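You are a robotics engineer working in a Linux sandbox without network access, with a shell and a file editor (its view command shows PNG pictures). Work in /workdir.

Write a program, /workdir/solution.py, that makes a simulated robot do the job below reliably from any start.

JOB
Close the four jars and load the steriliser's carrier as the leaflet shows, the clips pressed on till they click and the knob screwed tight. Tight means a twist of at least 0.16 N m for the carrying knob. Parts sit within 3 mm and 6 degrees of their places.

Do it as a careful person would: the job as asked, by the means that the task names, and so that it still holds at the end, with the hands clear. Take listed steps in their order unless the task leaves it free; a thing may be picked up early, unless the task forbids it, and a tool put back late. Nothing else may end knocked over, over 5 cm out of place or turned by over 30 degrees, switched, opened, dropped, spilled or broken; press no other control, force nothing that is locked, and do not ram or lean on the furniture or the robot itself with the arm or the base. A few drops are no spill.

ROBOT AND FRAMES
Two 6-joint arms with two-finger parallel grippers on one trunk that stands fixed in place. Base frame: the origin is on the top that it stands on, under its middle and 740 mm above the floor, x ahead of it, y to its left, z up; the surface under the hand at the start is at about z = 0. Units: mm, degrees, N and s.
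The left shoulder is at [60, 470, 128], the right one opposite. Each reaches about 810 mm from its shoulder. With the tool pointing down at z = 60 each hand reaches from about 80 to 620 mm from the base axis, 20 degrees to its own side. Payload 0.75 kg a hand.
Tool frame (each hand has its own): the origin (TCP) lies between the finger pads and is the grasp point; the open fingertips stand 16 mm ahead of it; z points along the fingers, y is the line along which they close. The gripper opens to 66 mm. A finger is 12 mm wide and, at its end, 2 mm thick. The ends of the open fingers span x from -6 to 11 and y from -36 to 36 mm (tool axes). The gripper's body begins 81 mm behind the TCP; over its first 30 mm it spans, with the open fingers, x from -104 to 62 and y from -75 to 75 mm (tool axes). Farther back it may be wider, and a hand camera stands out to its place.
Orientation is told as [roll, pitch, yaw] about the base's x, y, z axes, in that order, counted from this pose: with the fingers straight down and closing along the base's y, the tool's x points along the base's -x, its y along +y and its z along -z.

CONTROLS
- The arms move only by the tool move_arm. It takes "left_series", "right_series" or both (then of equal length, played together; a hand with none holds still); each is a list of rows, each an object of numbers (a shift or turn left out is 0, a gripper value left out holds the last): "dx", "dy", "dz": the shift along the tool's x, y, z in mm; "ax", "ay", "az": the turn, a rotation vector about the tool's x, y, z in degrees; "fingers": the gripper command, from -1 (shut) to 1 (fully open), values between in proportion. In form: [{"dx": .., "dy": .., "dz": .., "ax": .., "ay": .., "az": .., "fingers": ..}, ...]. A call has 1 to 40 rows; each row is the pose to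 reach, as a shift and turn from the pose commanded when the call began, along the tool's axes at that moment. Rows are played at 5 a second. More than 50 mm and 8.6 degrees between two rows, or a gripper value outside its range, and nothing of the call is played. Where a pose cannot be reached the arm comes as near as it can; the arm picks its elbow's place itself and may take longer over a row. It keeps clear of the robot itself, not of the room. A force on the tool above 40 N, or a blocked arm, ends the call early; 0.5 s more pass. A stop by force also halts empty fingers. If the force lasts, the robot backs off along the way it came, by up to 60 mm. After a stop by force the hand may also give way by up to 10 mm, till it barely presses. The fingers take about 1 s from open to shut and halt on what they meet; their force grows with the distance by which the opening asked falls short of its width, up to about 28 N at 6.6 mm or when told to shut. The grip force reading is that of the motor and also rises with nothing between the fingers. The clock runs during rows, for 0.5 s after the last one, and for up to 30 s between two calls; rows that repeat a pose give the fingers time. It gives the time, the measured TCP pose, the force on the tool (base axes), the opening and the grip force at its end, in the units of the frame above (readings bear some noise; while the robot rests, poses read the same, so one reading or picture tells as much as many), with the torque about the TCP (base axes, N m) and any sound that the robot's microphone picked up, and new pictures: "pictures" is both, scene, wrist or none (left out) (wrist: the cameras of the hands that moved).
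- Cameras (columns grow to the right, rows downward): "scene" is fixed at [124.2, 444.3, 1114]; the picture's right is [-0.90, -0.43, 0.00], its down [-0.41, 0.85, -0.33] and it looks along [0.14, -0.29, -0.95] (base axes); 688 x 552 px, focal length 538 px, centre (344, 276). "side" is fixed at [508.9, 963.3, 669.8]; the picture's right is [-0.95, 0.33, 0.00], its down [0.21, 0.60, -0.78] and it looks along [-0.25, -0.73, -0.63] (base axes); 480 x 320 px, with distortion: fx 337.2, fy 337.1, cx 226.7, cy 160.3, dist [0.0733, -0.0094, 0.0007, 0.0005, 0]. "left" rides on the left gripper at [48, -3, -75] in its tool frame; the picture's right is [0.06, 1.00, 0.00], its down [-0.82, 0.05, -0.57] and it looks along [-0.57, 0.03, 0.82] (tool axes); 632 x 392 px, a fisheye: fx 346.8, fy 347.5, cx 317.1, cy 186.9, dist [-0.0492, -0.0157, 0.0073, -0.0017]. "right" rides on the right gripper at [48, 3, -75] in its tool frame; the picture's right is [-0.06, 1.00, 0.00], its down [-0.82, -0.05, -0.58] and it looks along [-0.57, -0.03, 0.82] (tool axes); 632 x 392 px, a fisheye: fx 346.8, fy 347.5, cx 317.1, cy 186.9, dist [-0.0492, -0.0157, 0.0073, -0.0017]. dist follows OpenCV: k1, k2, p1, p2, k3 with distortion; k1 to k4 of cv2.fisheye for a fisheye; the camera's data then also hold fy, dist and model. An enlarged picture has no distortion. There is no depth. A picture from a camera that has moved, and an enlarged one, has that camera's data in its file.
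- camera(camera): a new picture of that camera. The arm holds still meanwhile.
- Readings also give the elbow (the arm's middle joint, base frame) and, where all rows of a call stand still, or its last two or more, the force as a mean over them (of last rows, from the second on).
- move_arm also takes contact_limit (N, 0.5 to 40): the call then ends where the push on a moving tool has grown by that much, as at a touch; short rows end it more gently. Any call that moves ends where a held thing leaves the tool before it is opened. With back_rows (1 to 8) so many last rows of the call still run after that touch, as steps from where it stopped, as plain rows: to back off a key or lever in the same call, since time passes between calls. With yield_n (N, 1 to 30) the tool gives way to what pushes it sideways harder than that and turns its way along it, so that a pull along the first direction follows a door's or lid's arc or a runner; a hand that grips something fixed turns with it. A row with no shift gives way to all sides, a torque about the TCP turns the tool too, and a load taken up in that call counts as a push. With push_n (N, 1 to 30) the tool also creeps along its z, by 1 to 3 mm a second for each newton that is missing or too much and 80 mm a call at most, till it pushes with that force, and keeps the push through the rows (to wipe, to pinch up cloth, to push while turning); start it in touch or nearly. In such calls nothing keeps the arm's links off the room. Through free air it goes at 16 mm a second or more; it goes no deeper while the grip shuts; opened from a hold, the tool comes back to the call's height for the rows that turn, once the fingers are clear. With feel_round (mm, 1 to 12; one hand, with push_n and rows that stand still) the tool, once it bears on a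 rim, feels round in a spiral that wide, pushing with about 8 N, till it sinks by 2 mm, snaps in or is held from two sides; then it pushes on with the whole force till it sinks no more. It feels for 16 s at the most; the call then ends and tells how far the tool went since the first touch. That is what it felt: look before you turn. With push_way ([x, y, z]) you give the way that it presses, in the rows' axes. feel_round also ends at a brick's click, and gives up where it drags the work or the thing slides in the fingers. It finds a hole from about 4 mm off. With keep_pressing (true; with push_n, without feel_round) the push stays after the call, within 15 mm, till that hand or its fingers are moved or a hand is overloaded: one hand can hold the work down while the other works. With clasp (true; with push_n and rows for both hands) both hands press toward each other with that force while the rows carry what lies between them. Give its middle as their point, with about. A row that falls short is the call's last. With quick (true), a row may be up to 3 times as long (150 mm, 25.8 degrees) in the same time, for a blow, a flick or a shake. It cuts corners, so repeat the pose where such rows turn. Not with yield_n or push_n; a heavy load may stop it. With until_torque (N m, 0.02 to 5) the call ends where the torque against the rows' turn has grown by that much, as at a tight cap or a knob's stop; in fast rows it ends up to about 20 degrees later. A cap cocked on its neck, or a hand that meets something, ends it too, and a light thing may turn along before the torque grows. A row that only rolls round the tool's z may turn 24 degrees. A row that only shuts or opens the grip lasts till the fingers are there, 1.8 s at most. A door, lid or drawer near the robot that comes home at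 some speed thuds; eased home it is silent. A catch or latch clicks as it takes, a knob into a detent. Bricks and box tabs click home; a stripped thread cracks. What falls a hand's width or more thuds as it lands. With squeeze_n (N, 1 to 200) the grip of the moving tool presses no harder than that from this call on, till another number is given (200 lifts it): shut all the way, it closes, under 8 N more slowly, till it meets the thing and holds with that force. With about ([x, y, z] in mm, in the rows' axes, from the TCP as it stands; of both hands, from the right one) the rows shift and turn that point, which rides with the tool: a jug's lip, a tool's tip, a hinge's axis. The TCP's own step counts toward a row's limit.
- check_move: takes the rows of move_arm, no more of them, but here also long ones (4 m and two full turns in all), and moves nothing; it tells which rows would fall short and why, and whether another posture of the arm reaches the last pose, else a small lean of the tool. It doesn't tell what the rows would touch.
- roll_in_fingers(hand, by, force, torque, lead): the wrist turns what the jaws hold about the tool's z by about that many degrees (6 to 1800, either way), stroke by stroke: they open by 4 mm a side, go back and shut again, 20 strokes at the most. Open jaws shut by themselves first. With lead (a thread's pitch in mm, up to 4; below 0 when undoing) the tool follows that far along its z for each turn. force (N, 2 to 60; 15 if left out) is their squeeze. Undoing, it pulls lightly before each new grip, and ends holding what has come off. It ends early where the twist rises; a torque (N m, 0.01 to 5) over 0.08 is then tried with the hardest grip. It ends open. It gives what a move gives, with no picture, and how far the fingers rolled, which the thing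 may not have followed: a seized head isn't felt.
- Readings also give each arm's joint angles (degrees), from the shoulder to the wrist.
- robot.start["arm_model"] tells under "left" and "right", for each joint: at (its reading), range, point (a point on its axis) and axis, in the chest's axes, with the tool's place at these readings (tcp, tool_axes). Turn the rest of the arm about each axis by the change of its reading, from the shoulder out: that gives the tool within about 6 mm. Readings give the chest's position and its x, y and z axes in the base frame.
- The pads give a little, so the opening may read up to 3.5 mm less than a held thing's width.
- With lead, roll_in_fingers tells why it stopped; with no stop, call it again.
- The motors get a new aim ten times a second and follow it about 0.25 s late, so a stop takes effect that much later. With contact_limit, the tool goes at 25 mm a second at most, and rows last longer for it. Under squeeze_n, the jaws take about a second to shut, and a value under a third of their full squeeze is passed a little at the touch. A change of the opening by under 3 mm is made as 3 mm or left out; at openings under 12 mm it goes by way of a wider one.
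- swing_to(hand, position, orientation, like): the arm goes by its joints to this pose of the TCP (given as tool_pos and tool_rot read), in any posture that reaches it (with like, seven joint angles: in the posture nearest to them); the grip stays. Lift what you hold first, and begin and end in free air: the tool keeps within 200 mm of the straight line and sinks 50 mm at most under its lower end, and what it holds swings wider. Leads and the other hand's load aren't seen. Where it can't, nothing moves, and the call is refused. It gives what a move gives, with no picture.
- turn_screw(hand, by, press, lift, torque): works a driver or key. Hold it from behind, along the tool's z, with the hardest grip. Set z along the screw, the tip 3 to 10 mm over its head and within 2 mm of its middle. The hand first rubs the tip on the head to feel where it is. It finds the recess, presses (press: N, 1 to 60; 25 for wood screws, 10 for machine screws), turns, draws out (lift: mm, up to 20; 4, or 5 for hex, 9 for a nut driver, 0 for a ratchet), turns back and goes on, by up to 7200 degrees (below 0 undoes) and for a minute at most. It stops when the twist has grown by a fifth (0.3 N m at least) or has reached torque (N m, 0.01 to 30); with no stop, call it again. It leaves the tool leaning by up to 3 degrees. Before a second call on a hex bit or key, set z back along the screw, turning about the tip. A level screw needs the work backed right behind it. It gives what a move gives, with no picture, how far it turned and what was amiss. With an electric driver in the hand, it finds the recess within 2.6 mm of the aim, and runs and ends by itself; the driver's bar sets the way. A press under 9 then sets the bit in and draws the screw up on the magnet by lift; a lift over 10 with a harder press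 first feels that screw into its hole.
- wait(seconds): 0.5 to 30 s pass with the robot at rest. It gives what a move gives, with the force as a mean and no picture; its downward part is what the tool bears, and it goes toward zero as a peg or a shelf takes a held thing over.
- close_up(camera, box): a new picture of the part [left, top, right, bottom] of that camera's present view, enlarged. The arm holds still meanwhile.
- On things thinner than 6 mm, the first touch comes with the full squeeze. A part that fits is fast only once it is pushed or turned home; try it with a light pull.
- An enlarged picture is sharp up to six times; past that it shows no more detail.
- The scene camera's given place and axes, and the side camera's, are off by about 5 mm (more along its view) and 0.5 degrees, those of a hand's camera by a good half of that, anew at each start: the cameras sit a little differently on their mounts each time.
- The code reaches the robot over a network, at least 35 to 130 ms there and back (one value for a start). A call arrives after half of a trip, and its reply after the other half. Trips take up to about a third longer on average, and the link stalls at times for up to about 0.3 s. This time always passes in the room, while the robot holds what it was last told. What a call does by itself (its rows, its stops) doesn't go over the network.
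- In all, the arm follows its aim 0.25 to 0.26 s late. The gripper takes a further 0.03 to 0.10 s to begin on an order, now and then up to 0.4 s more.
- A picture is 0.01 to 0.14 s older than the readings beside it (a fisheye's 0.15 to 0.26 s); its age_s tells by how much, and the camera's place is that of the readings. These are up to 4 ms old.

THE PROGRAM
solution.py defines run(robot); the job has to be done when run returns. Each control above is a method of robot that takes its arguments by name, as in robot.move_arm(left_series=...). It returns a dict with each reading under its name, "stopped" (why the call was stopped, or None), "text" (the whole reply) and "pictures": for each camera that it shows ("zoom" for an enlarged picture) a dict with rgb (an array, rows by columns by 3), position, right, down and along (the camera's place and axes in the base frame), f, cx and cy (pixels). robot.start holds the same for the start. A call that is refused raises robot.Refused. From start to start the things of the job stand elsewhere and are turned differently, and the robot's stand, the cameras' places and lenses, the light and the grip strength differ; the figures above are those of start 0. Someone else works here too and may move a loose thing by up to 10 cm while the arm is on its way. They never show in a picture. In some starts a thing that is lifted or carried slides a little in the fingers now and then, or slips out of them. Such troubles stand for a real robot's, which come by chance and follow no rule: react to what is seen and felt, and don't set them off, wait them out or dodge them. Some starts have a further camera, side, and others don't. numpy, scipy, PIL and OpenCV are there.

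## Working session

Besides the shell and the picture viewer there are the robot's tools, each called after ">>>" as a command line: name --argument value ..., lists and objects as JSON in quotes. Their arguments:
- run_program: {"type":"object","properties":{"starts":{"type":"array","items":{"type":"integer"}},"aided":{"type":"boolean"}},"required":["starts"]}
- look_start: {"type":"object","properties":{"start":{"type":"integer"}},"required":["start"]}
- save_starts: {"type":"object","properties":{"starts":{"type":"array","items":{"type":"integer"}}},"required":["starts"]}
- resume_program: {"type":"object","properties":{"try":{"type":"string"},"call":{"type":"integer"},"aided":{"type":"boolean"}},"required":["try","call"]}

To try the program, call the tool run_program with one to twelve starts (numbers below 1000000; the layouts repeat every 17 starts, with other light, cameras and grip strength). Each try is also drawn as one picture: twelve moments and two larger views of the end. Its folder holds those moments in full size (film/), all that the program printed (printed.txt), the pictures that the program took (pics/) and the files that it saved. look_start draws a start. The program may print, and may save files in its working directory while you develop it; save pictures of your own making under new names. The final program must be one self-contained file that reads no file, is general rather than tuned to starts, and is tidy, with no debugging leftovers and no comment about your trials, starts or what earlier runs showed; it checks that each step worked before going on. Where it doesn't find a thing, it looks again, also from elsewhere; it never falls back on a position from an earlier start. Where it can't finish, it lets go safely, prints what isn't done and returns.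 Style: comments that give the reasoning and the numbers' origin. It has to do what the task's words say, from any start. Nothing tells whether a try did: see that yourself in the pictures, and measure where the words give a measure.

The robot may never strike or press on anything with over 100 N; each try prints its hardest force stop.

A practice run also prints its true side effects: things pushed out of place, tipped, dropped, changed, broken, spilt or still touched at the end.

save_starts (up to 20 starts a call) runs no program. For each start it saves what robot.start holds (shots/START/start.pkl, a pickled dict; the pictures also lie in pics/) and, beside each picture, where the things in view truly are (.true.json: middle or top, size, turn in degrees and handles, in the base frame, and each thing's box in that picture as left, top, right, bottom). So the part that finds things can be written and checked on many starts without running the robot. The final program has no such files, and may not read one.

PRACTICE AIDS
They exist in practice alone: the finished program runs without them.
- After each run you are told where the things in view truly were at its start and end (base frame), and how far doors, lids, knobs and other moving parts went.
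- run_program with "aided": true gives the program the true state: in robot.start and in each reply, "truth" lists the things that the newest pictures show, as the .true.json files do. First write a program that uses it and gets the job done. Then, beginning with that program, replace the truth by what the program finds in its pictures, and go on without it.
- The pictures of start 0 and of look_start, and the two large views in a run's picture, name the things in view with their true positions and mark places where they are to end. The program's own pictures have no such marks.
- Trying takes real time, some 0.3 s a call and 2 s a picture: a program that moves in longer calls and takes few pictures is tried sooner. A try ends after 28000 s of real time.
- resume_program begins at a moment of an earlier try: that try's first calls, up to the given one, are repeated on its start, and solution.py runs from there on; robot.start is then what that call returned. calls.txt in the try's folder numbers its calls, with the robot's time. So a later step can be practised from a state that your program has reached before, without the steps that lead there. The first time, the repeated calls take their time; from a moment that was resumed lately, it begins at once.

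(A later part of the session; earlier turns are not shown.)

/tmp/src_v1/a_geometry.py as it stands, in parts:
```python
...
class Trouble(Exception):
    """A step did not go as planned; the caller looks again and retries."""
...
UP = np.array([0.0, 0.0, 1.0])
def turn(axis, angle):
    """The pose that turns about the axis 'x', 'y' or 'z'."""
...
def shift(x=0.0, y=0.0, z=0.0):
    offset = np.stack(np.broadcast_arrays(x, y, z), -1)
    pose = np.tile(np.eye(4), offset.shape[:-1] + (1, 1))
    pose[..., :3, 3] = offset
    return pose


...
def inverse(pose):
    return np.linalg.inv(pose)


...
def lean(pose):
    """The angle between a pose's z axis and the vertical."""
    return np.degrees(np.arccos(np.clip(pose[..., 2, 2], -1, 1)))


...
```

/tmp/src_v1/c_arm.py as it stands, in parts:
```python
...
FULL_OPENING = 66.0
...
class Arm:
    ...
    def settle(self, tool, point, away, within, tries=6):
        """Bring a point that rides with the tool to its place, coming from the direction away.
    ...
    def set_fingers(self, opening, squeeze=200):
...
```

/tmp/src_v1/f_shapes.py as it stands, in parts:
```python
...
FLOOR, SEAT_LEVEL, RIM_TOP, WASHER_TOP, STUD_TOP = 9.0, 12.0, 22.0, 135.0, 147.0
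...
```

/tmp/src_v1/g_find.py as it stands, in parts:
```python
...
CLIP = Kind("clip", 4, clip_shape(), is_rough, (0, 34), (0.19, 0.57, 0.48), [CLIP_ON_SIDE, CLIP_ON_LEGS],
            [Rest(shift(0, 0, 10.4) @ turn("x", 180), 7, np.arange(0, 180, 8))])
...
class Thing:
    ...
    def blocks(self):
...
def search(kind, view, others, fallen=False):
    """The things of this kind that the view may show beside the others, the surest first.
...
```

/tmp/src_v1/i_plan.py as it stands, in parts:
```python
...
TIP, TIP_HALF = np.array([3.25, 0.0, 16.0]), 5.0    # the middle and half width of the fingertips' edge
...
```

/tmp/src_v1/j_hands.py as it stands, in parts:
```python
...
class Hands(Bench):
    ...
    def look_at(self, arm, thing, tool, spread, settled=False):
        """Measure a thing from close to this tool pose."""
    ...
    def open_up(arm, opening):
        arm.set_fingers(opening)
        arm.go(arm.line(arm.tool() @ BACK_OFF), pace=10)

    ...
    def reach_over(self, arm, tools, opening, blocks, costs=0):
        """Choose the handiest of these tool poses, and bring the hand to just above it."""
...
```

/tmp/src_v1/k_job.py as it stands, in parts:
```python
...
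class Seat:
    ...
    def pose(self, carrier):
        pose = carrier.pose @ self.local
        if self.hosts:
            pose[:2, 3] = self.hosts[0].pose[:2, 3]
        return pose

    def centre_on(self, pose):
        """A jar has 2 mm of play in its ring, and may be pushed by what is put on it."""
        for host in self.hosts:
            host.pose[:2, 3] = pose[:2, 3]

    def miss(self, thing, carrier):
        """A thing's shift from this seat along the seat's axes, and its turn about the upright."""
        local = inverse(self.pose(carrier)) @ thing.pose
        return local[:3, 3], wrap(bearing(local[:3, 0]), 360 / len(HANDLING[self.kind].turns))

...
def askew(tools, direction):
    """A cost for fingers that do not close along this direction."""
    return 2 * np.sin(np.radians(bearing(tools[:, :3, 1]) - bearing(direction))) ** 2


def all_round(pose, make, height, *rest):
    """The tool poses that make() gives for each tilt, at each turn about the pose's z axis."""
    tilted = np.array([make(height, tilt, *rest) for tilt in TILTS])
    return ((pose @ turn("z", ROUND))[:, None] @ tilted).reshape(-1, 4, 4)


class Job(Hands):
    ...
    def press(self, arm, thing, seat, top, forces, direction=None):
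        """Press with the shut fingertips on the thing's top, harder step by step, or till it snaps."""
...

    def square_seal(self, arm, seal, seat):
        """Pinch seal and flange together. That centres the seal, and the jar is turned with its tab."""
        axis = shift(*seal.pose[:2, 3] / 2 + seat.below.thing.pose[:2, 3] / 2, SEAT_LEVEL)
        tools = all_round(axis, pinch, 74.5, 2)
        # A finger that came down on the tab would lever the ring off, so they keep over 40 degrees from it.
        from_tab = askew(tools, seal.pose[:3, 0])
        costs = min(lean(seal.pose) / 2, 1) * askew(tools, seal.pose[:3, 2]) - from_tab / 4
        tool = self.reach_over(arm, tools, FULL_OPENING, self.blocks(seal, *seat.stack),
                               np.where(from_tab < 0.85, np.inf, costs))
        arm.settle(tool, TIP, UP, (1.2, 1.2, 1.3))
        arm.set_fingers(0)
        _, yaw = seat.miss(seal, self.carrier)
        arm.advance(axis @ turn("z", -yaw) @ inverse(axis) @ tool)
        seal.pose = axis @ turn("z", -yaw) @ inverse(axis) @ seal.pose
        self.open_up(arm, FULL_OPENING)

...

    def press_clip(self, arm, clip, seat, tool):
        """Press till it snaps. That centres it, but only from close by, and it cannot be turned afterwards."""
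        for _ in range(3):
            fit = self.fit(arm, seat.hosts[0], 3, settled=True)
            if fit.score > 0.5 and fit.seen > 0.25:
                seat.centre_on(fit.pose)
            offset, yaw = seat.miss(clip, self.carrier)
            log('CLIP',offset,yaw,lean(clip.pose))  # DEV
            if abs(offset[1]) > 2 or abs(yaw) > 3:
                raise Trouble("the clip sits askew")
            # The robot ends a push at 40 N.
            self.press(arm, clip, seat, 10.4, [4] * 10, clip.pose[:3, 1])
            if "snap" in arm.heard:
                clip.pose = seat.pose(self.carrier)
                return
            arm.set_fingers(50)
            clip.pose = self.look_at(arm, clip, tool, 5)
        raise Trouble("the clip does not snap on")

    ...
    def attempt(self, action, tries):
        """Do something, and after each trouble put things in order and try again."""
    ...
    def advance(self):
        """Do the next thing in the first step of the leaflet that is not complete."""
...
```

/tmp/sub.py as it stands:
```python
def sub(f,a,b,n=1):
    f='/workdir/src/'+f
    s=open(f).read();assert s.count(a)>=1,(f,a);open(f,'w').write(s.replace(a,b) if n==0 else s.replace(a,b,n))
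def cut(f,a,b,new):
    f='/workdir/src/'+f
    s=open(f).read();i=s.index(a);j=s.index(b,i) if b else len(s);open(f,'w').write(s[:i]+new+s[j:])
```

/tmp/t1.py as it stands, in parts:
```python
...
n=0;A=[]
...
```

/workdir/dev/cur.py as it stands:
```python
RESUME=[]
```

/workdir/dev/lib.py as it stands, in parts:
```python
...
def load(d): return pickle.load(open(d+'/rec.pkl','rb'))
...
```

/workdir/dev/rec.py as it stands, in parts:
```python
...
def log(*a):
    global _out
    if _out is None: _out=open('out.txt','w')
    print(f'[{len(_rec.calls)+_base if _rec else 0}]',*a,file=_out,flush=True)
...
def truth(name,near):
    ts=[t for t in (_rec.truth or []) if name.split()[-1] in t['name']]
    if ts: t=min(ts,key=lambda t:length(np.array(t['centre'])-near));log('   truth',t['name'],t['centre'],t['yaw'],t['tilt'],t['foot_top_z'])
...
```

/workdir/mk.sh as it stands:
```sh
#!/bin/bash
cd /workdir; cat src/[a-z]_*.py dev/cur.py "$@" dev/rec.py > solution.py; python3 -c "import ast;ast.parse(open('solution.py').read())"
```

```bash
cd /workdir; cat > /tmp/t32.py <<'E'
import re,glob,numpy as np,pickle
def state(calls,n):
    for k in range(n-1,-1,-1):
        r=calls[k][2]
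        if isinstance(r,dict) and r.get('truth'): return r['truth']
def off(tr,c):
    def near(f):
        ts=[t for t in tr if f(t['name']) and np.linalg.norm(np.array(t['centre'][:2])-c[:2])<15]
        return ts[0] if ts else None
    s,j,l=near(lambda n:'seal' in n),near(lambda n:n.endswith(' jar')),near(lambda n:'lid' in n)
    if not s or not j: return '?'
    yaw=np.radians(s['yaw']);ring=np.array(s['centre'][:2])-5.4*np.array([np.cos(yaw),np.sin(yaw)])
    d=ring-j['centre'][:2]
    return 'jar %s seal-jar %s t%d'%(j['centre'][:2],d.round(0),s['tilt'])+(' lid-jar %s t%d'%((np.array(l['centre'][:2])-j['centre'][:2]),l['tilt']) if l else '')
for f in sorted(glob.glob('runs/05[346]_*/out.txt')):
    L=open(f).read().splitlines()
    calls=pickle.load(open(f.replace('out.txt','rec.pkl'),'rb'))[1]
    bad=[]
    for i,l in enumerate(L):
        m=re.search(r'\[(\d+)\] (LET GO seal) \[([^\]]*)\] (\S+) (\S+)',l)
        if m and float(m[5])>3.2:
            t=re.search(r'seal \[([^\]]*)\]',L[i+1]);bad.append(np.array(eval(t[1])))
    for c in bad:
        print(f[5:17],c)
        cur=None
        for i,l in enumerate(L):
            m=re.search(r'\[(\d+)\] plan .*\[(\S+), (\S+)\]\)\] ',l)
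            if m: cur=np.array([float(m[2]),float(m[3])])
            m=re.search(r'\[(\d+)\] (LET GO \w+|SQUARED|PRESSED|CLIP|PLACED clip) \[([^\]]*)\] (\S+) (\S+)',l)
            if m and np.linalg.norm(cur-c[:2])<30:
                print('   ',m[1],m[2],np.array(m[3].split(),float).round(1),'lean %.1f'%float(m[5]),'|',off(state(calls,int(m[1])),c))
        print('    END',off(state(calls,len(calls)),c))
E
python3 /tmp/t32.py
```

```text
053_start318 [302.   0.  93.]
    262 LET GO seal [ 0.6 -0.3  2.2] lean 4.0 | jar [296.0, -6.0] seal-jar [2. 2.] t4
    275 SQUARED [-2.2 -2.   2.6] lean 4.0 | jar [296.0, -6.0] seal-jar [ 1. -1.] t4
    457 LET GO lid [-0.2 -0.4  1.2] lean 0.6 | jar [297.0, -7.0] seal-jar [ 1. -1.] t1 lid-jar [ 0. -1.] t1
    469 PRESSED [-1.   0.8  0.9] lean 0.1 | jar [296.0, -6.0] seal-jar [ 1. -1.] t0 lid-jar [ 0. -1.] t0
    647 LET GO clip [ 0.2 -0.3  2.1] lean 0.7 | jar [296.0, -7.0] seal-jar [1. 0.] t0 lid-jar [1. 0.] t0
    649 CLIP [-1.3  1.2  2.1] lean 0.7 | jar [296.0, -7.0] seal-jar [1. 0.] t0 lid-jar [1. 0.] t0
    684 LET GO clip [-1.7  1.4  4.5] lean 0.7 | jar [296.0, -8.0] seal-jar [1. 0.] t0 lid-jar [1. 0.] t0
    686 CLIP [-0.9  1.   4.5] lean 0.7 | jar [296.0, -8.0] seal-jar [1. 0.] t0 lid-jar [1. 0.] t0
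    694 PLACED clip [0. 0. 0.] lean 0.0 | jar [297.0, -7.0] seal-jar [0. 0.] t0 lid-jar [0. 0.] t0
    END jar [296.0, -7.0] seal-jar [ 1. -1.] t0 lid-jar [0. 0.] t0
053_start318 [396.  90.  93.]
    416 LET GO seal [ 1.1 -0.2  2.2] lean 4.0 | jar [391.0, 84.0] seal-jar [1. 2.] t4
    427 SQUARED [-0.4 -0.2  2.4] lean 3.2 | jar [390.0, 86.0] seal-jar [ 1. -1.] t3
    547 LET GO lid [ 0.6 -0.8  1.6] lean 0.6 | jar [391.0, 85.0] seal-jar [ 1. -1.] t1 lid-jar [ 1. -1.] t1
    559 PRESSED [-0.6  0.3  0.6] lean 0.1 | jar [391.0, 85.0] seal-jar [-0. -1.] t0 lid-jar [0. 0.] t0
    755 LET GO clip [-0.5 -1.3  2.7] lean 0.4 | jar [390.0, 84.0] seal-jar [ 1. -1.] t0 lid-jar [1. 0.] t0
    757 CLIP [-0.5 -1.3  2.7] lean 0.4 | jar [390.0, 84.0] seal-jar [ 1. -1.] t0 lid-jar [1. 0.] t0
    764 PLACED clip [0. 0. 0.] lean 0.0 | jar [390.0, 84.0] seal-jar [ 1. -1.] t0 lid-jar [1. 0.] t0
    END jar [389.0, 84.0] seal-jar [ 1. -1.] t0 lid-jar [1. 0.] t0
053_start325 [ 448. -102.   93.]
    328 LET GO seal [-0.1  0.3  2. ] lean 3.5 | jar [443.0, -96.0] seal-jar [ 1. -2.] t3
    341 SQUARED [-1.3  0.8  2.2] lean 3.6 | jar [443.0, -97.0] seal-jar [ 1. -0.] t3
    445 LET GO lid [-0.6  0.4  1.8] lean 0.6 | jar [444.0, -96.0] seal-jar [0. 1.] t1 lid-jar [0. 1.] t1
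    461 PRESSED [-0.1 -0.4  1. ] lean 0.7 | jar [443.0, -96.0] seal-jar [ 1. -0.] t1 lid-jar [1. 0.] t1
    644 LET GO clip [-0.7  0.6  2.5] lean 0.5 | jar [444.0, -96.0] seal-jar [0. 1.] t1 lid-jar [0. 1.] t1
    646 CLIP [-0.1  0.1  2.5] lean 0.5 | jar [444.0, -96.0] seal-jar [0. 1.] t1 lid-jar [0. 1.] t1
    653 PLACED clip [0. 0. 0.] lean 0.0 | jar [444.0, -96.0] seal-jar [0. 1.] t1 lid-jar [0. 1.] t1
    END jar [444.0, -96.0] seal-jar [ 0. -0.] t1 lid-jar [0. 0.] t1
053_start327 [416.  45.  94.]
    401 LET GO seal [-0.2 -0.1  2.3] lean 3.7 | jar [414.0, 46.0] seal-jar [-1.  3.] t4
    415 SQUARED [ 0.8 -0.2  2.7] lean 3.3 | jar [413.0, 45.0] seal-jar [-0.  2.] t3
    641 LET GO lid [1.8 0.2 2.3] lean 2.8 | jar [413.0, 45.0] seal-jar [1. 2.] t3 lid-jar [1. 0.] t3
    657 PRESSED [ 1.2 -1.   2. ] lean 2.2 | jar [412.0, 46.0] seal-jar [1. 2.] t2 lid-jar [1. 0.] t2
    768 LET GO clip [-0.2  0.2  4.1] lean 0.4 | jar [413.0, 45.0] seal-jar [1. 1.] t2 lid-jar [1. 0.] t2
    770 CLIP [-0.2 -0.2  4.1] lean 0.4 | jar [413.0, 45.0] seal-jar [1. 1.] t2 lid-jar [1. 0.] t2
    783 PLACED clip [0. 0. 0.] lean 0.0 | jar [413.0, 45.0] seal-jar [-0.  1.] t0 lid-jar [1. 0.] t0
    END jar [413.0, 45.0] seal-jar [-0.  1.] t0 lid-jar [1. 0.] t0
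053_start328 [422.  21.  94.]
    321 LET GO seal [-0.1 -0.7  1.7] lean 3.3 | jar [420.0, 23.0] seal-jar [-2.  1.] t3
    334 SQUARED [ 0.3 -0.9  2.2] lean 3.7 | jar [419.0, 22.0] seal-jar [-1.  2.] t3
    652 LET GO lid [1.2 0.1 2.2] lean 1.2 | jar [419.0, 22.0] seal-jar [-0.  1.] t1 lid-jar [-1.  0.] t1
    664 PRESSED [1.3 0.2 1.6] lean 1.6 | jar [419.0, 22.0] seal-jar [-0.  1.] t2 lid-jar [-1.  0.] t2
    881 LET GO clip [1.1 1.4 2.4] lean 0.6 | jar [419.0, 22.0] seal-jar [-0.  1.] t2 lid-jar [-1.  0.] t2
    883 CLIP [1.3 0.4 2.4] lean 0.6 | jar [419.0, 22.0] seal-jar [-0.  1.] t2 lid-jar [-1.  0.] t2
    900 PLACED clip [-0. -0.  0.] lean 0.0 | jar [419.0, 22.0] seal-jar [-0.  1.] t0 lid-jar [-1.  0.] t0
    END jar [418.0, 22.0] seal-jar [-0.  1.] t0 lid-jar [0. 0.] t0
053_start329 [300.  96.  94.]
    349 LET GO seal [-0.8 -1.   1.8] lean 3.8 | jar [300.0, 100.0] seal-jar [-4. -0.] t4
    360 SQUARED [-0.3  1.6  2.2] lean 3.2 | jar [299.0, 100.0] seal-jar [-1.  1.] t3
    539 LET GO lid [ 1.  -0.3  1.3] lean 0.6 | jar [299.0, 100.0] seal-jar [0. 1.] t1 lid-jar [ 0. -1.] t1
    551 PRESSED [-0.1 -0.4  1.1] lean 0.1 | jar [299.0, 101.0] seal-jar [0. 1.] t0 lid-jar [ 0. -1.] t0
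    845 LET GO clip [-2.1 -0.6  1.9] lean 0.4 | jar [299.0, 102.0] seal-jar [0. 1.] t0 lid-jar [0. 0.] t0
    847 CLIP [0.7 0.4 1.9] lean 0.4 | jar [299.0, 102.0] seal-jar [0. 1.] t0 lid-jar [0. 0.] t0
    857 PLACED clip [ 0. -0.  0.] lean 0.0 | jar [299.0, 102.0] seal-jar [0. 1.] t0 lid-jar [0. 0.] t0
    END jar [296.0, 101.0] seal-jar [0. 1.] t0 lid-jar [0. 0.] t0
054_start334 [ 444. -101.   93.]
    310 LET GO seal [0.9 1.2 2.1] lean 4.0 | jar [438.0, -96.0] seal-jar [ 2. -1.] t4
    426 LET GO lid [-0.5 -2.   2.5] lean 3.2 | jar [438.0, -96.0] seal-jar [ 2. -1.] t4 lid-jar [1. 0.] t4
    438 PRESSED [-0.1 -2.6  2.3] lean 3.3 | jar [438.0, -97.0] seal-jar [ 1. -1.] t3 lid-jar [0. 0.] t3
    452 PRESSED [ 0.6 -3.5  2.3] lean 2.9 | jar [437.0, -97.0] seal-jar [ 2. -1.] t3 lid-jar [1. 0.] t3
    906 LET GO clip [-1.  -1.7  2.9] lean 0.6 | jar [437.0, -98.0] seal-jar [ 1. -0.] t2 lid-jar [1. 0.] t2
    908 CLIP [-0.8 -1.4  2.9] lean 0.6 | jar [437.0, -98.0] seal-jar [ 1. -0.] t2 lid-jar [1. 0.] t2
    920 PLACED clip [0. 0. 0.] lean 0.0 | jar [437.0, -97.0] seal-jar [ 1. -1.] t1 lid-jar [ 1. -1.] t1
    END jar [437.0, -98.0] seal-jar [ 1. -0.] t1 lid-jar [0. 0.] t1
054_start334 [345.  -7.  94.]
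    342 LET GO seal [0.2 0.2 2.3] lean 3.8 | jar [345.0, -3.0] seal-jar [-3.  0.] t4
    359 SQUARED [2.9 0.8 2. ] lean 2.9 | jar [343.0, -4.0] seal-jar [ 0. -0.] t3
    518 LET GO lid [ 0.4 -0.5  1.6] lean 0.6 | jar [343.0, -4.0] seal-jar [ 0. -0.] t1 lid-jar [ 1. -1.] t1
    731 LET GO clip [-0.2 -0.1  2.6] lean 0.6 | jar [343.0, -4.0] seal-jar [ 0. -0.] t1 lid-jar [ 1. -1.] t1
    733 CLIP [-0.2 -0.1  2.6] lean 0.6 | jar [343.0, -4.0] seal-jar [ 0. -0.] t1 lid-jar [ 1. -1.] t1
    741 PLACED clip [-0.  0.  0.] lean 0.0 | jar [344.0, -4.0] seal-jar [-1.  1.] t0 lid-jar [1. 0.] t0
    END jar [344.0, -4.0] seal-jar [-1.  1.] t0 lid-jar [0. 0.] t0
054_start335 [301.  -1.  93.]
    340 LET GO seal [0.3 0.  2. ] lean 3.7 | jar [296.0, -8.0] seal-jar [1. 3.] t4
    589 LET GO lid [-0.5 -1.8  1.5] lean 1.3 | jar [296.0, -8.0] seal-jar [1. 1.] t1 lid-jar [1. 1.] t1
    665 LET GO clip [1.7 2.3 1. ] lean 1.4 | jar [297.0, -8.0] seal-jar [0. 1.] t1 lid-jar [0. 1.] t1
    667 CLIP [1.7 2.3 1. ] lean 1.4 | jar [297.0, -8.0] seal-jar [0. 1.] t1 lid-jar [0. 1.] t1
    701 LET GO clip [-0.5 -0.4  3. ] lean 0.2 | jar [297.0, -6.0] seal-jar [0. 0.] t1 lid-jar [0. 0.] t1
    703 CLIP [-0.4 -1.1  3. ] lean 0.2 | jar [297.0, -6.0] seal-jar [0. 0.] t1 lid-jar [0. 0.] t1
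    712 PLACED clip [-0.  0.  0.] lean 0.0 | jar [297.0, -6.0] seal-jar [0. 0.] t1 lid-jar [0. 0.] t1
    END jar [297.0, -6.0] seal-jar [0. 0.] t1 lid-jar [0. 0.] t1
054_start335 [396.  90.  93.]
    470 LET GO seal [ 1.  -0.1  1.8] lean 4.0 | jar [391.0, 84.0] seal-jar [1. 2.] t4
    533 LET GO lid [-1.  -1.1  2.3] lean 2.8 | jar [391.0, 84.0] seal-jar [1. 2.] t3 lid-jar [0. 1.] t3
    547 PRESSED [-1.4 -0.8  2.1] lean 3.2 | jar [390.0, 85.0] seal-jar [1. 1.] t3 lid-jar [1. 1.] t3
    559 PRESSED [-2.7  0.   1.6] lean 2.0 | jar [390.0, 86.0] seal-jar [0. 1.] t2 lid-jar [0. 0.] t2
    775 LET GO clip [ 0.4 -1.3  1.9] lean 0.5 | jar [391.0, 86.0] seal-jar [0. 1.] t2 lid-jar [0. 0.] t2
    777 CLIP [-0.9 -1.1  1.9] lean 0.5 | jar [391.0, 86.0] seal-jar [0. 1.] t2 lid-jar [0. 0.] t2
    789 PLACED clip [-0.  0.  0.] lean 0.0 | jar [391.0, 85.0] seal-jar [0. 1.] t1 lid-jar [0. 0.] t1
    END jar [391.0, 85.0] seal-jar [0. 1.] t0 lid-jar [0. 0.] t0
054_start339 [317.  57.  94.]
    297 LET GO seal [-0.5  1.1  1.8] lean 3.9 | jar [314.0, 56.0] seal-jar [-2.  4.] t4
    428 LET GO lid [ 3.6 -0.9  2.2] lean 3.3 | jar [314.0, 55.0] seal-jar [-2.  3.] t4 lid-jar [-1.  0.] t4
    440 PRESSED [ 2.5 -1.5  1.9] lean 3.6 | jar [313.0, 56.0] seal-jar [-2.  3.] t4 lid-jar [-1.  0.] t4
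    452 PRESSED [ 2.4 -1.2  2. ] lean 3.7 | jar [313.0, 56.0] seal-jar [-2.  4.] t4 lid-jar [-1.  0.] t4
    700 LET GO clip [0.3 2.7 3.4] lean 1.5 | jar [314.0, 57.0] seal-jar [-2.  3.] t4 lid-jar [-1.  0.] t4
    702 CLIP [0.9 1.2 3.4] lean 1.5 | jar [314.0, 57.0] seal-jar [-2.  3.] t4 lid-jar [-1.  0.] t4
    717 PLACED clip [-0.  0.  0.] lean 0.0 | jar [314.0, 57.0] seal-jar [-1.  2.] t0 lid-jar [ 0. -1.] t0
    END jar [314.0, 57.0] seal-jar [-1.  1.] t0 lid-jar [ 0. -1.] t0
054_start341 [127. -18.  93.]
    363 LET GO seal [-0.3 -0.7  2.1] lean 3.6 | jar [133.0, -16.0] seal-jar [-1.  1.] t4
    491 LET GO lid [-1.6  1.1  2.6] lean 3.5 | jar [133.0, -16.0] seal-jar [-2.  1.] t4 lid-jar [-1. -1.] t4
    503 PRESSED [-1.3  0.2  2.5] lean 3.7 | jar [133.0, -15.0] seal-jar [-2.  1.] t4 lid-jar [-1. -1.] t4
    517 PRESSED [-1.3 -0.5  2.6] lean 3.7 | jar [133.0, -15.0] seal-jar [-2.  2.] t4 lid-jar [-1. -1.] t4
    800 LET GO clip [-2.8  0.4  3.3] lean 0.6 | jar [133.0, -14.0] seal-jar [0. 1.] t2 lid-jar [ 1. -1.] t2
    802 CLIP [0.4 1.2 3.3] lean 0.6 | jar [133.0, -14.0] seal-jar [0. 1.] t2 lid-jar [ 1. -1.] t2
    842 LET GO clip [0.2 1.2 4.3] lean 0.3 | jar [133.0, -15.0] seal-jar [0. 1.] t2 lid-jar [1. 0.] t2
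    844 CLIP [0.6 1.7 4.3] lean 0.3 | jar [133.0, -15.0] seal-jar [0. 1.] t2 lid-jar [1. 0.] t2
    854 PLACED clip [0. 0. 0.] lean 0.0 | jar [134.0, -15.0] seal-jar [-1.  1.] t1 lid-jar [0. 0.] t1
    END jar [134.0, -15.0] seal-jar [-1.  1.] t1 lid-jar [0. 0.] t1
056_start344 [417.  44.  94.]
    374 LET GO seal [-0.   0.5  2. ] lean 3.4 | jar [414.0, 46.0] seal-jar [-0.  2.] t3
    617 LET GO lid [1.2 0.1 2.4] lean 2.8 | jar [414.0, 46.0] seal-jar [-0.  2.] t3 lid-jar [-1.  0.] t3
    631 PRESSED [ 1.2 -0.6  1.8] lean 1.9 | jar [413.0, 47.0] seal-jar [-0.  1.] t2 lid-jar [ 0. -1.] t2
    752 LET GO clip [1.7 0.  2.2] lean 0.3 | jar [413.0, 47.0] seal-jar [-0.  0.] t2 lid-jar [0. 1.] t2
    754 CLIP [ 1.1 -0.1  2.2] lean 0.3 | jar [413.0, 47.0] seal-jar [-0.  0.] t2 lid-jar [0. 1.] t2
    766 PLACED clip [-0.  0.  0.] lean 0.0 | jar [413.0, 46.0] seal-jar [-0.  1.] t0 lid-jar [1. 1.] t0
    END jar [413.0, 46.0] seal-jar [-0.  1.] t0 lid-jar [0. 1.] t0
```

```bash
cd /workdir; python3 - <<'E'
exec(open('dev/sub.py').read())
cut('k_job.py',"    def square_seal(","    def press_clip(",'''    def square_seal(self, arm, seal, seat, top):
        """Pinch seal and flange together. That centres the seal, and the jar is turned with its tab.

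        A seal that is 3 mm off centre leans that way by 4 degrees, and so does its lid; top is the
        uppermost of the two. The fingers come down midway between seal and jar.
        """
        axis = shift(*seal.pose[:2, 3] - 22 * top.pose[:2, 2], SEAT_LEVEL)
        tools = all_round(axis, pinch, 74.5, 2)
        # A finger that came down on the tab would lever the ring off, so they keep over 40 degrees from it.
        from_tab = askew(tools, seal.pose[:3, 0])
        costs = min(lean(top.pose) / 2, 1) * askew(tools, top.pose[:3, 2]) - from_tab / 4
        tool = self.reach_over(arm, tools, FULL_OPENING, self.blocks(top, seal, *seat.stack),
                               np.where(from_tab < 0.85, np.inf, costs))
        arm.settle(tool, TIP, UP, (1.2, 1.2, 1.3))
        arm.set_fingers(0)
        log('  pinched',arm.opening,arm.miss(tool,TIP))  # DEV
        _, yaw = seat.miss(seal, self.carrier)
        arm.advance(axis @ turn("z", -yaw) @ inverse(axis) @ tool)
        seal.pose = axis @ turn("z", -yaw) @ inverse(axis) @ seal.pose
        self.open_up(arm, FULL_OPENING)

    def true_seal(self, arm, seal, seat, tool):
        """Once it has been centred, a seal may still lean by 4 degrees on the chamfer of the jar's lip."""
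        for done, leaning in enumerate((3, 4.8, 5.1, 5.4)):
            _, yaw = seat.miss(seal, self.carrier)
            if lean(seal.pose) < leaning and abs(yaw) < 2.5 + 0.5 * done:
                return seat.centre_on(seal.pose)
            self.square_seal(arm, seal, seat, seal)
            seal.pose = self.look_at(arm, seal, tool, 4)
            log('SQUARED',*seat.miss(seal,self.carrier),lean(seal.pose));truth('seal',seal.middle)  # DEV
        raise Trouble("the seal does not sit true")

    def level_lid(self, arm, lid, seat, tool):
        """A seal that leans is pushed home by way of its lid, since fingertips slip off the bare ring."""
        for leaning in (2, 3, 3.5):
            if lean(lid.pose) < leaning:
                return
            if lean(lid.pose) > 3:
                self.square_seal(arm, seat.below.thing, seat.below, lid)
                log('SQUARED under lid')  # DEV
            self.press(arm, lid, seat, 17, [8, 8])
            arm.set_fingers(FULL_OPENING)
            lid.pose = self.look_at(arm, lid, tool, 4)
            log('PRESSED',*seat.miss(lid,self.carrier),lean(lid.pose));truth('lid',lid.middle);truth('seal',lid.middle);truth('jar',lid.middle)  # DEV
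        if lean(lid.pose) > 5:
            raise Trouble("the lid does not lie flat")

''')
E
for r in 054_start339 054_start334 054_start341; do echo $r; ls runs/$r/*.snap | sed 's/.*\/s//;s/.snap//' | tr '\n' ' '; grep -E "PLACED (seal|lid)" runs/$r/out.txt | cut -c1-20 | tr '\n' ' '; echo; done
cat > dev/x1.py <<'E'
def resumed(b):
    b.attempt(b.advance,10)
E
```

```text
054_start339
0090 0115 0126 0147 0158 0180 0191 0216 0227 0255 0265 0287 0297 0320 0330 0388 0398 0419 0452 0473 0484 0511 0522 0549 0558 0612 0636 0688 0717 0768 0796 0806 0865 0891 0912 0920 1035 1062 1077 [265] PLACED seal [  [297] PLACED seal [0 [330] PLACED seal [0 [398] PLACED seal [0 [452] PLACED lid [ 2 [484] PLACED lid [-1 [522] PLACED lid [-0 [558] PLACED lid [-0 
054_start334
0088 0119 0130 0158 0171 0192 0205 0229 0240 0268 0278 0302 0310 0332 0359 0381 0393 0415 0452 0473 0482 0507 0518 0540 0553 0639 0665 0721 0741 0796 0819 0894 0920 0942 0952 1042 1065 1082 [278] PLACED seal [  [310] PLACED seal [0 [359] PLACED seal [0 [393] PLACED seal [- [452] PLACED lid [ 0 [482] PLACED lid [-0 [518] PLACED lid [ 0 [553] PLACED lid [-0 
054_start341
0096 0118 0129 0151 0160 0182 0191 0213 0224 0252 0260 0283 0291 0318 0330 0353 0363 0390 0401 0422 0431 0452 0461 0482 0517 0573 0592 0650 0677 0728 0735 0788 0802 0828 0854 0880 0888 1014 1042 1057 [260] PLACED seal [0 [291] PLACED seal [  [330] PLACED seal [- [363] PLACED seal [0 [401] PLACED lid [-0 [431] PLACED lid [-0 [461] PLACED lid [-0 [517] PLACED lid [-1 
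```

```bash
cd /workdir; echo "RESUME=[('054_start339',398),('054_start334',393),('054_start341',461)]" > dev/cur.py; ./mk.sh dev/x1.py
```

```text
(no output)
```

>>> resume_program --try "runs/054_start339" --call 398 --aided true

```text
start 339: the program ran to its end; ended at 722 s after 72 calls; force stops 0; side effects: none; picture: runs/058_start339/film.png
truly, at the start (base frame, mm): jar carrier middle [372.0, 24.0, 74.0], turned -74.0 degrees; cherry jar middle [461.0, 507.0, 41.0], turned -172.0 degrees; rubber seal middle [236.0, -193.0, 18.0], turned -178.0 degrees; glass lid middle [142.0, 43.0, 9.0], turned 118.0 degrees; bean jar middle [447.0, 224.0, 41.0], turned 40.0 degrees; rubber seal middle [238.0, -277.0, 18.0], turned -178.0 degrees; glass lid middle [299.0, 252.0, 9.0], turned 12.0 degrees; mirabelle jar middle [152.0, 335.0, 41.0], turned 40.0 degrees; rubber seal middle [240.0, -361.0, 18.0], turned -178.0 degrees; glass lid middle [126.0, 201.0, 9.0], turned -18.0 degrees; damson jar middle [454.0, 400.0, 41.0], turned 60.0 degrees; rubber seal middle [243.0, -445.0, 18.0], turned -178.0 degrees; glass lid middle [342.0, 365.0, 9.0], turned -32.0 degrees; preserving thermometer middle [576.0, -114.0, 98.0], turned -130.0 degrees; spring clip middle [23.0, -301.0, 7.0], turned -40.0 degrees; spring clip middle [551.0, -239.0, 7.0], turned 67.0 degrees
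truly, at the end (base frame, mm): jar carrier middle [372.0, 24.0, 74.0], turned -74.0 degrees; cherry jar middle [403.0, 81.0, 53.0], turned 95.0 degrees; rubber seal middle [342.0, -29.0, 93.0], turned 61.0 degrees; glass lid middle [142.0, 43.0, 9.0], turned 118.0 degrees; bean jar middle [429.0, -9.0, 53.0], turned 173.0 degrees; rubber seal middle [318.0, 54.0, 92.0], turned -28.0 degrees; glass lid middle [299.0, 252.0, 9.0], turned 12.0 degrees; mirabelle jar middle [313.0, 57.0, 53.0], turned 66.0 degrees; rubber seal middle [434.0, -12.0, 92.0], turned -29.0 degrees; glass lid middle [126.0, 201.0, 9.0], turned -18.0 degrees; damson jar middle [340.0, -34.0, 53.0], turned 139.0 degrees; rubber seal middle [406.0, 85.0, 93.0], turned 61.0 degrees; glass lid middle [313.0, 56.0, 95.0], turned -79.0 degrees; preserving thermometer middle [576.0, -114.0, 98.0], turned -130.0 degrees; spring clip middle [23.0, -301.0, 7.0], turned -40.0 degrees; spring clip middle [551.0, -239.0, 7.0], turned 67.0 degrees
```

>>> resume_program --try "runs/054_start341" --call 461 --aided true

```text
start 341: the program ran to its end; ended at 773 s after 54 calls; force stops 0; side effects: none; picture: runs/059_start341/film.png
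truly, at the start (base frame, mm): jar carrier middle [189.0, 20.0, 74.0], turned 168.0 degrees; cherry jar middle [491.0, 249.0, 41.0], turned 135.0 degrees; rubber seal middle [246.0, -193.0, 18.0], turned 180.0 degrees; glass lid middle [432.0, 152.0, 9.0], turned 85.0 degrees; bean jar middle [441.0, 21.0, 41.0], turned -140.0 degrees; rubber seal middle [246.0, -277.0, 18.0], turned 180.0 degrees; glass lid middle [45.0, 261.0, 9.0], turned -31.0 degrees; mirabelle jar middle [262.0, 522.0, 41.0], turned -23.0 degrees; rubber seal middle [245.0, -361.0, 18.0], turned 180.0 degrees; glass lid middle [184.0, 273.0, 9.0], turned 97.0 degrees; damson jar middle [480.0, 412.0, 41.0], turned 40.0 degrees; rubber seal middle [245.0, -445.0, 18.0], turned 180.0 degrees; glass lid middle [347.0, 314.0, 9.0], turned -41.0 degrees; preserving thermometer middle [568.0, -118.0, 98.0], turned -87.0 degrees; spring clip middle [77.0, -177.0, 7.0], turned -4.0 degrees; spring clip middle [454.0, -484.0, 7.0], turned 175.0 degrees
truly, at the end (base frame, mm): jar carrier middle [189.0, 20.0, 74.0], turned 168.0 degrees; cherry jar middle [225.0, -36.0, 53.0], turned 91.0 degrees; rubber seal middle [228.0, -40.0, 92.0], turned -56.0 degrees; glass lid middle [154.0, 74.0, 95.0], turned 58.0 degrees; bean jar middle [133.0, -15.0, 53.0], turned -97.0 degrees; rubber seal middle [241.0, 54.0, 93.0], turned -147.0 degrees; glass lid middle [133.0, -16.0, 95.0], turned -42.0 degrees; mirabelle jar middle [244.0, 56.0, 53.0], turned -157.0 degrees; rubber seal middle [157.0, 71.0, 92.0], turned -57.0 degrees; glass lid middle [245.0, 57.0, 97.0], turned 55.0 degrees; damson jar middle [153.0, 75.0, 53.0], turned -31.0 degrees; rubber seal middle [128.0, -18.0, 92.0], turned -147.0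 degrees; glass lid middle [225.0, -37.0, 95.0], turned -83.0 degrees; preserving thermometer middle [568.0, -118.0, 98.0], turned -87.0 degrees; spring clip middle [77.0, -177.0, 7.0], turned -4.0 degrees; spring clip middle [454.0, -484.0, 7.0], turned 175.0 degrees
```

```bash
cd /workdir; for r in runs/058_* runs/059_*; do echo $r; grep -E "TROUBLE|plan|LET GO|SQUARED|PRESSED|PLACED|pinched|  press|truth|Error" $r/out.txt | cut -c1-160; done
```

```text
runs/058_start339
[398] plan [('left', 0, 0, [307.0, 67.0])] 1.08
[430] LET GO lid [ 2.85 -0.91  2.2 ] 0.5045540419787784 3.482219020686639
[430]    truth glass lid [312.0, 56.0, 97.0] -79.0 4 [86.0, 108.0]
[435]   pinched 56.1 [ 0.51 -0.1  -0.35]
[438] SQUARED under lid
[443]   press [ 0.39 -0.91  0.47] [2.7, -3.1, 9.3] None None
[444]   press [ 0.51 -0.94 -0.21] [3.9, -5.4, 18.6] None None
[445]   press [ 0.53 -0.83 -0.22] [2.4, -3.6, 26.3] None None
[450] PRESSED [ 2.29 -0.56  0.25] 2.153697699542402 3.0709915186918084
[450]    truth glass lid [313.0, 56.0, 95.0] -79.0 0 [87.0, 104.0]
[450]    truth rubber seal [318.0, 54.0, 92.0] -28.0 0 [90.0, 94.0]
[450]    truth mirabelle jar [313.0, 57.0, 53.0] 66.0 0 [12.0, 93.0]
[455]   pinched 55.9 [-0.65 -0.36 -2.25]
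[458] SQUARED under lid
[463]   press [ 0.3   0.13 -0.12] [2.2, -4.0, 9.8] None None
[464]   press [ 0.34  0.16 -0.14] [-1.2, 3.1, 14.9] None None
[465]   press [ 0.34  0.26 -0.04] [-2.4, 4.3, 22.1] None None
[470] PRESSED [ 2.22 -0.48  0.12] 1.0564988454883242 0.1653357041273824
[470]    truth glass lid [313.0, 56.0, 95.0] -79.0 0 [87.0, 104.0]
[470]    truth rubber seal [318.0, 54.0, 92.0] -28.0 0 [90.0, 94.0]
[470]    truth mirabelle jar [313.0, 57.0, 53.0] 66.0 0 [12.0, 93.0]
[470] PLACED lid [ 2.22 -0.48  0.12] 1.0564988454883242 0.1653357041273824 t 721.9
[470]    truth glass lid [313.0, 56.0, 95.0] -79.0 0 [87.0, 104.0]
runs/059_start341
[461] plan [('left', 0, 0, [144.0, -1.0])] 1.1
[493] LET GO lid [-1.8   1.1   2.83] 0.2637995594747906 3.4031088228073743
[493]    truth glass lid [132.0, -17.0, 97.0] -42.0 4 [87.0, 107.0]
[498]   pinched 56.0 [0.43 0.32 0.45]
[501] SQUARED under lid
[508]   press [ 0.22 -0.63  0.83] [0.9, -7.1, 12.0] None None
[509]   press [ 0.25 -0.49  0.52] [1.9, -6.3, 20.0] None None
[510]   press [ 0.25 -0.29  0.32] [-0.8, 5.7, 22.6] None None
[515] PRESSED [-1.46 -0.8   1.68] -0.040606558292353157 2.4440371813422184
[515]    truth glass lid [133.0, -16.0, 95.0] -42.0 0 [87.0, 104.0]
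[515]    truth rubber seal [128.0, -18.0, 92.0] -147.0 0 [90.0, 94.0]
[515]    truth bean jar [133.0, -15.0, 53.0] -97.0 0 [12.0, 93.0]
[515] PLACED lid [-1.46 -0.8   1.68] -0.040606558292353157 2.4440371813422184 t 773.2
[515]    truth glass lid [133.0, -16.0, 95.0] -42.0 0 [87.0, 104.0]
```

```bash
cd /workdir; python3 - <<'E'
exec(open('dev/sub.py').read())
sub('k_job.py','''        seal.pose = axis @ turn("z", -yaw) @ inverse(axis) @ seal.pose
''','''        seat.centre_on(axis)
        seal.pose = shift(0, 0, 1) @ seat.pose(self.carrier)
''')
sub('k_job.py','''            arm.set_fingers(FULL_OPENING)
            lid.pose = self.look_at(arm, lid, tool, 4)
''','''            arm.set_fingers(FULL_OPENING)
            lid.pose = shift(0, 0, 1) @ seat.pose(self.carrier)     # a fit that starts out leaning stays so
            lid.pose = self.look_at(arm, lid, tool, 4)
''')
E
echo "RESUME=[]" > dev/cur.py; ./mk.sh
```

```text
(no output)
```

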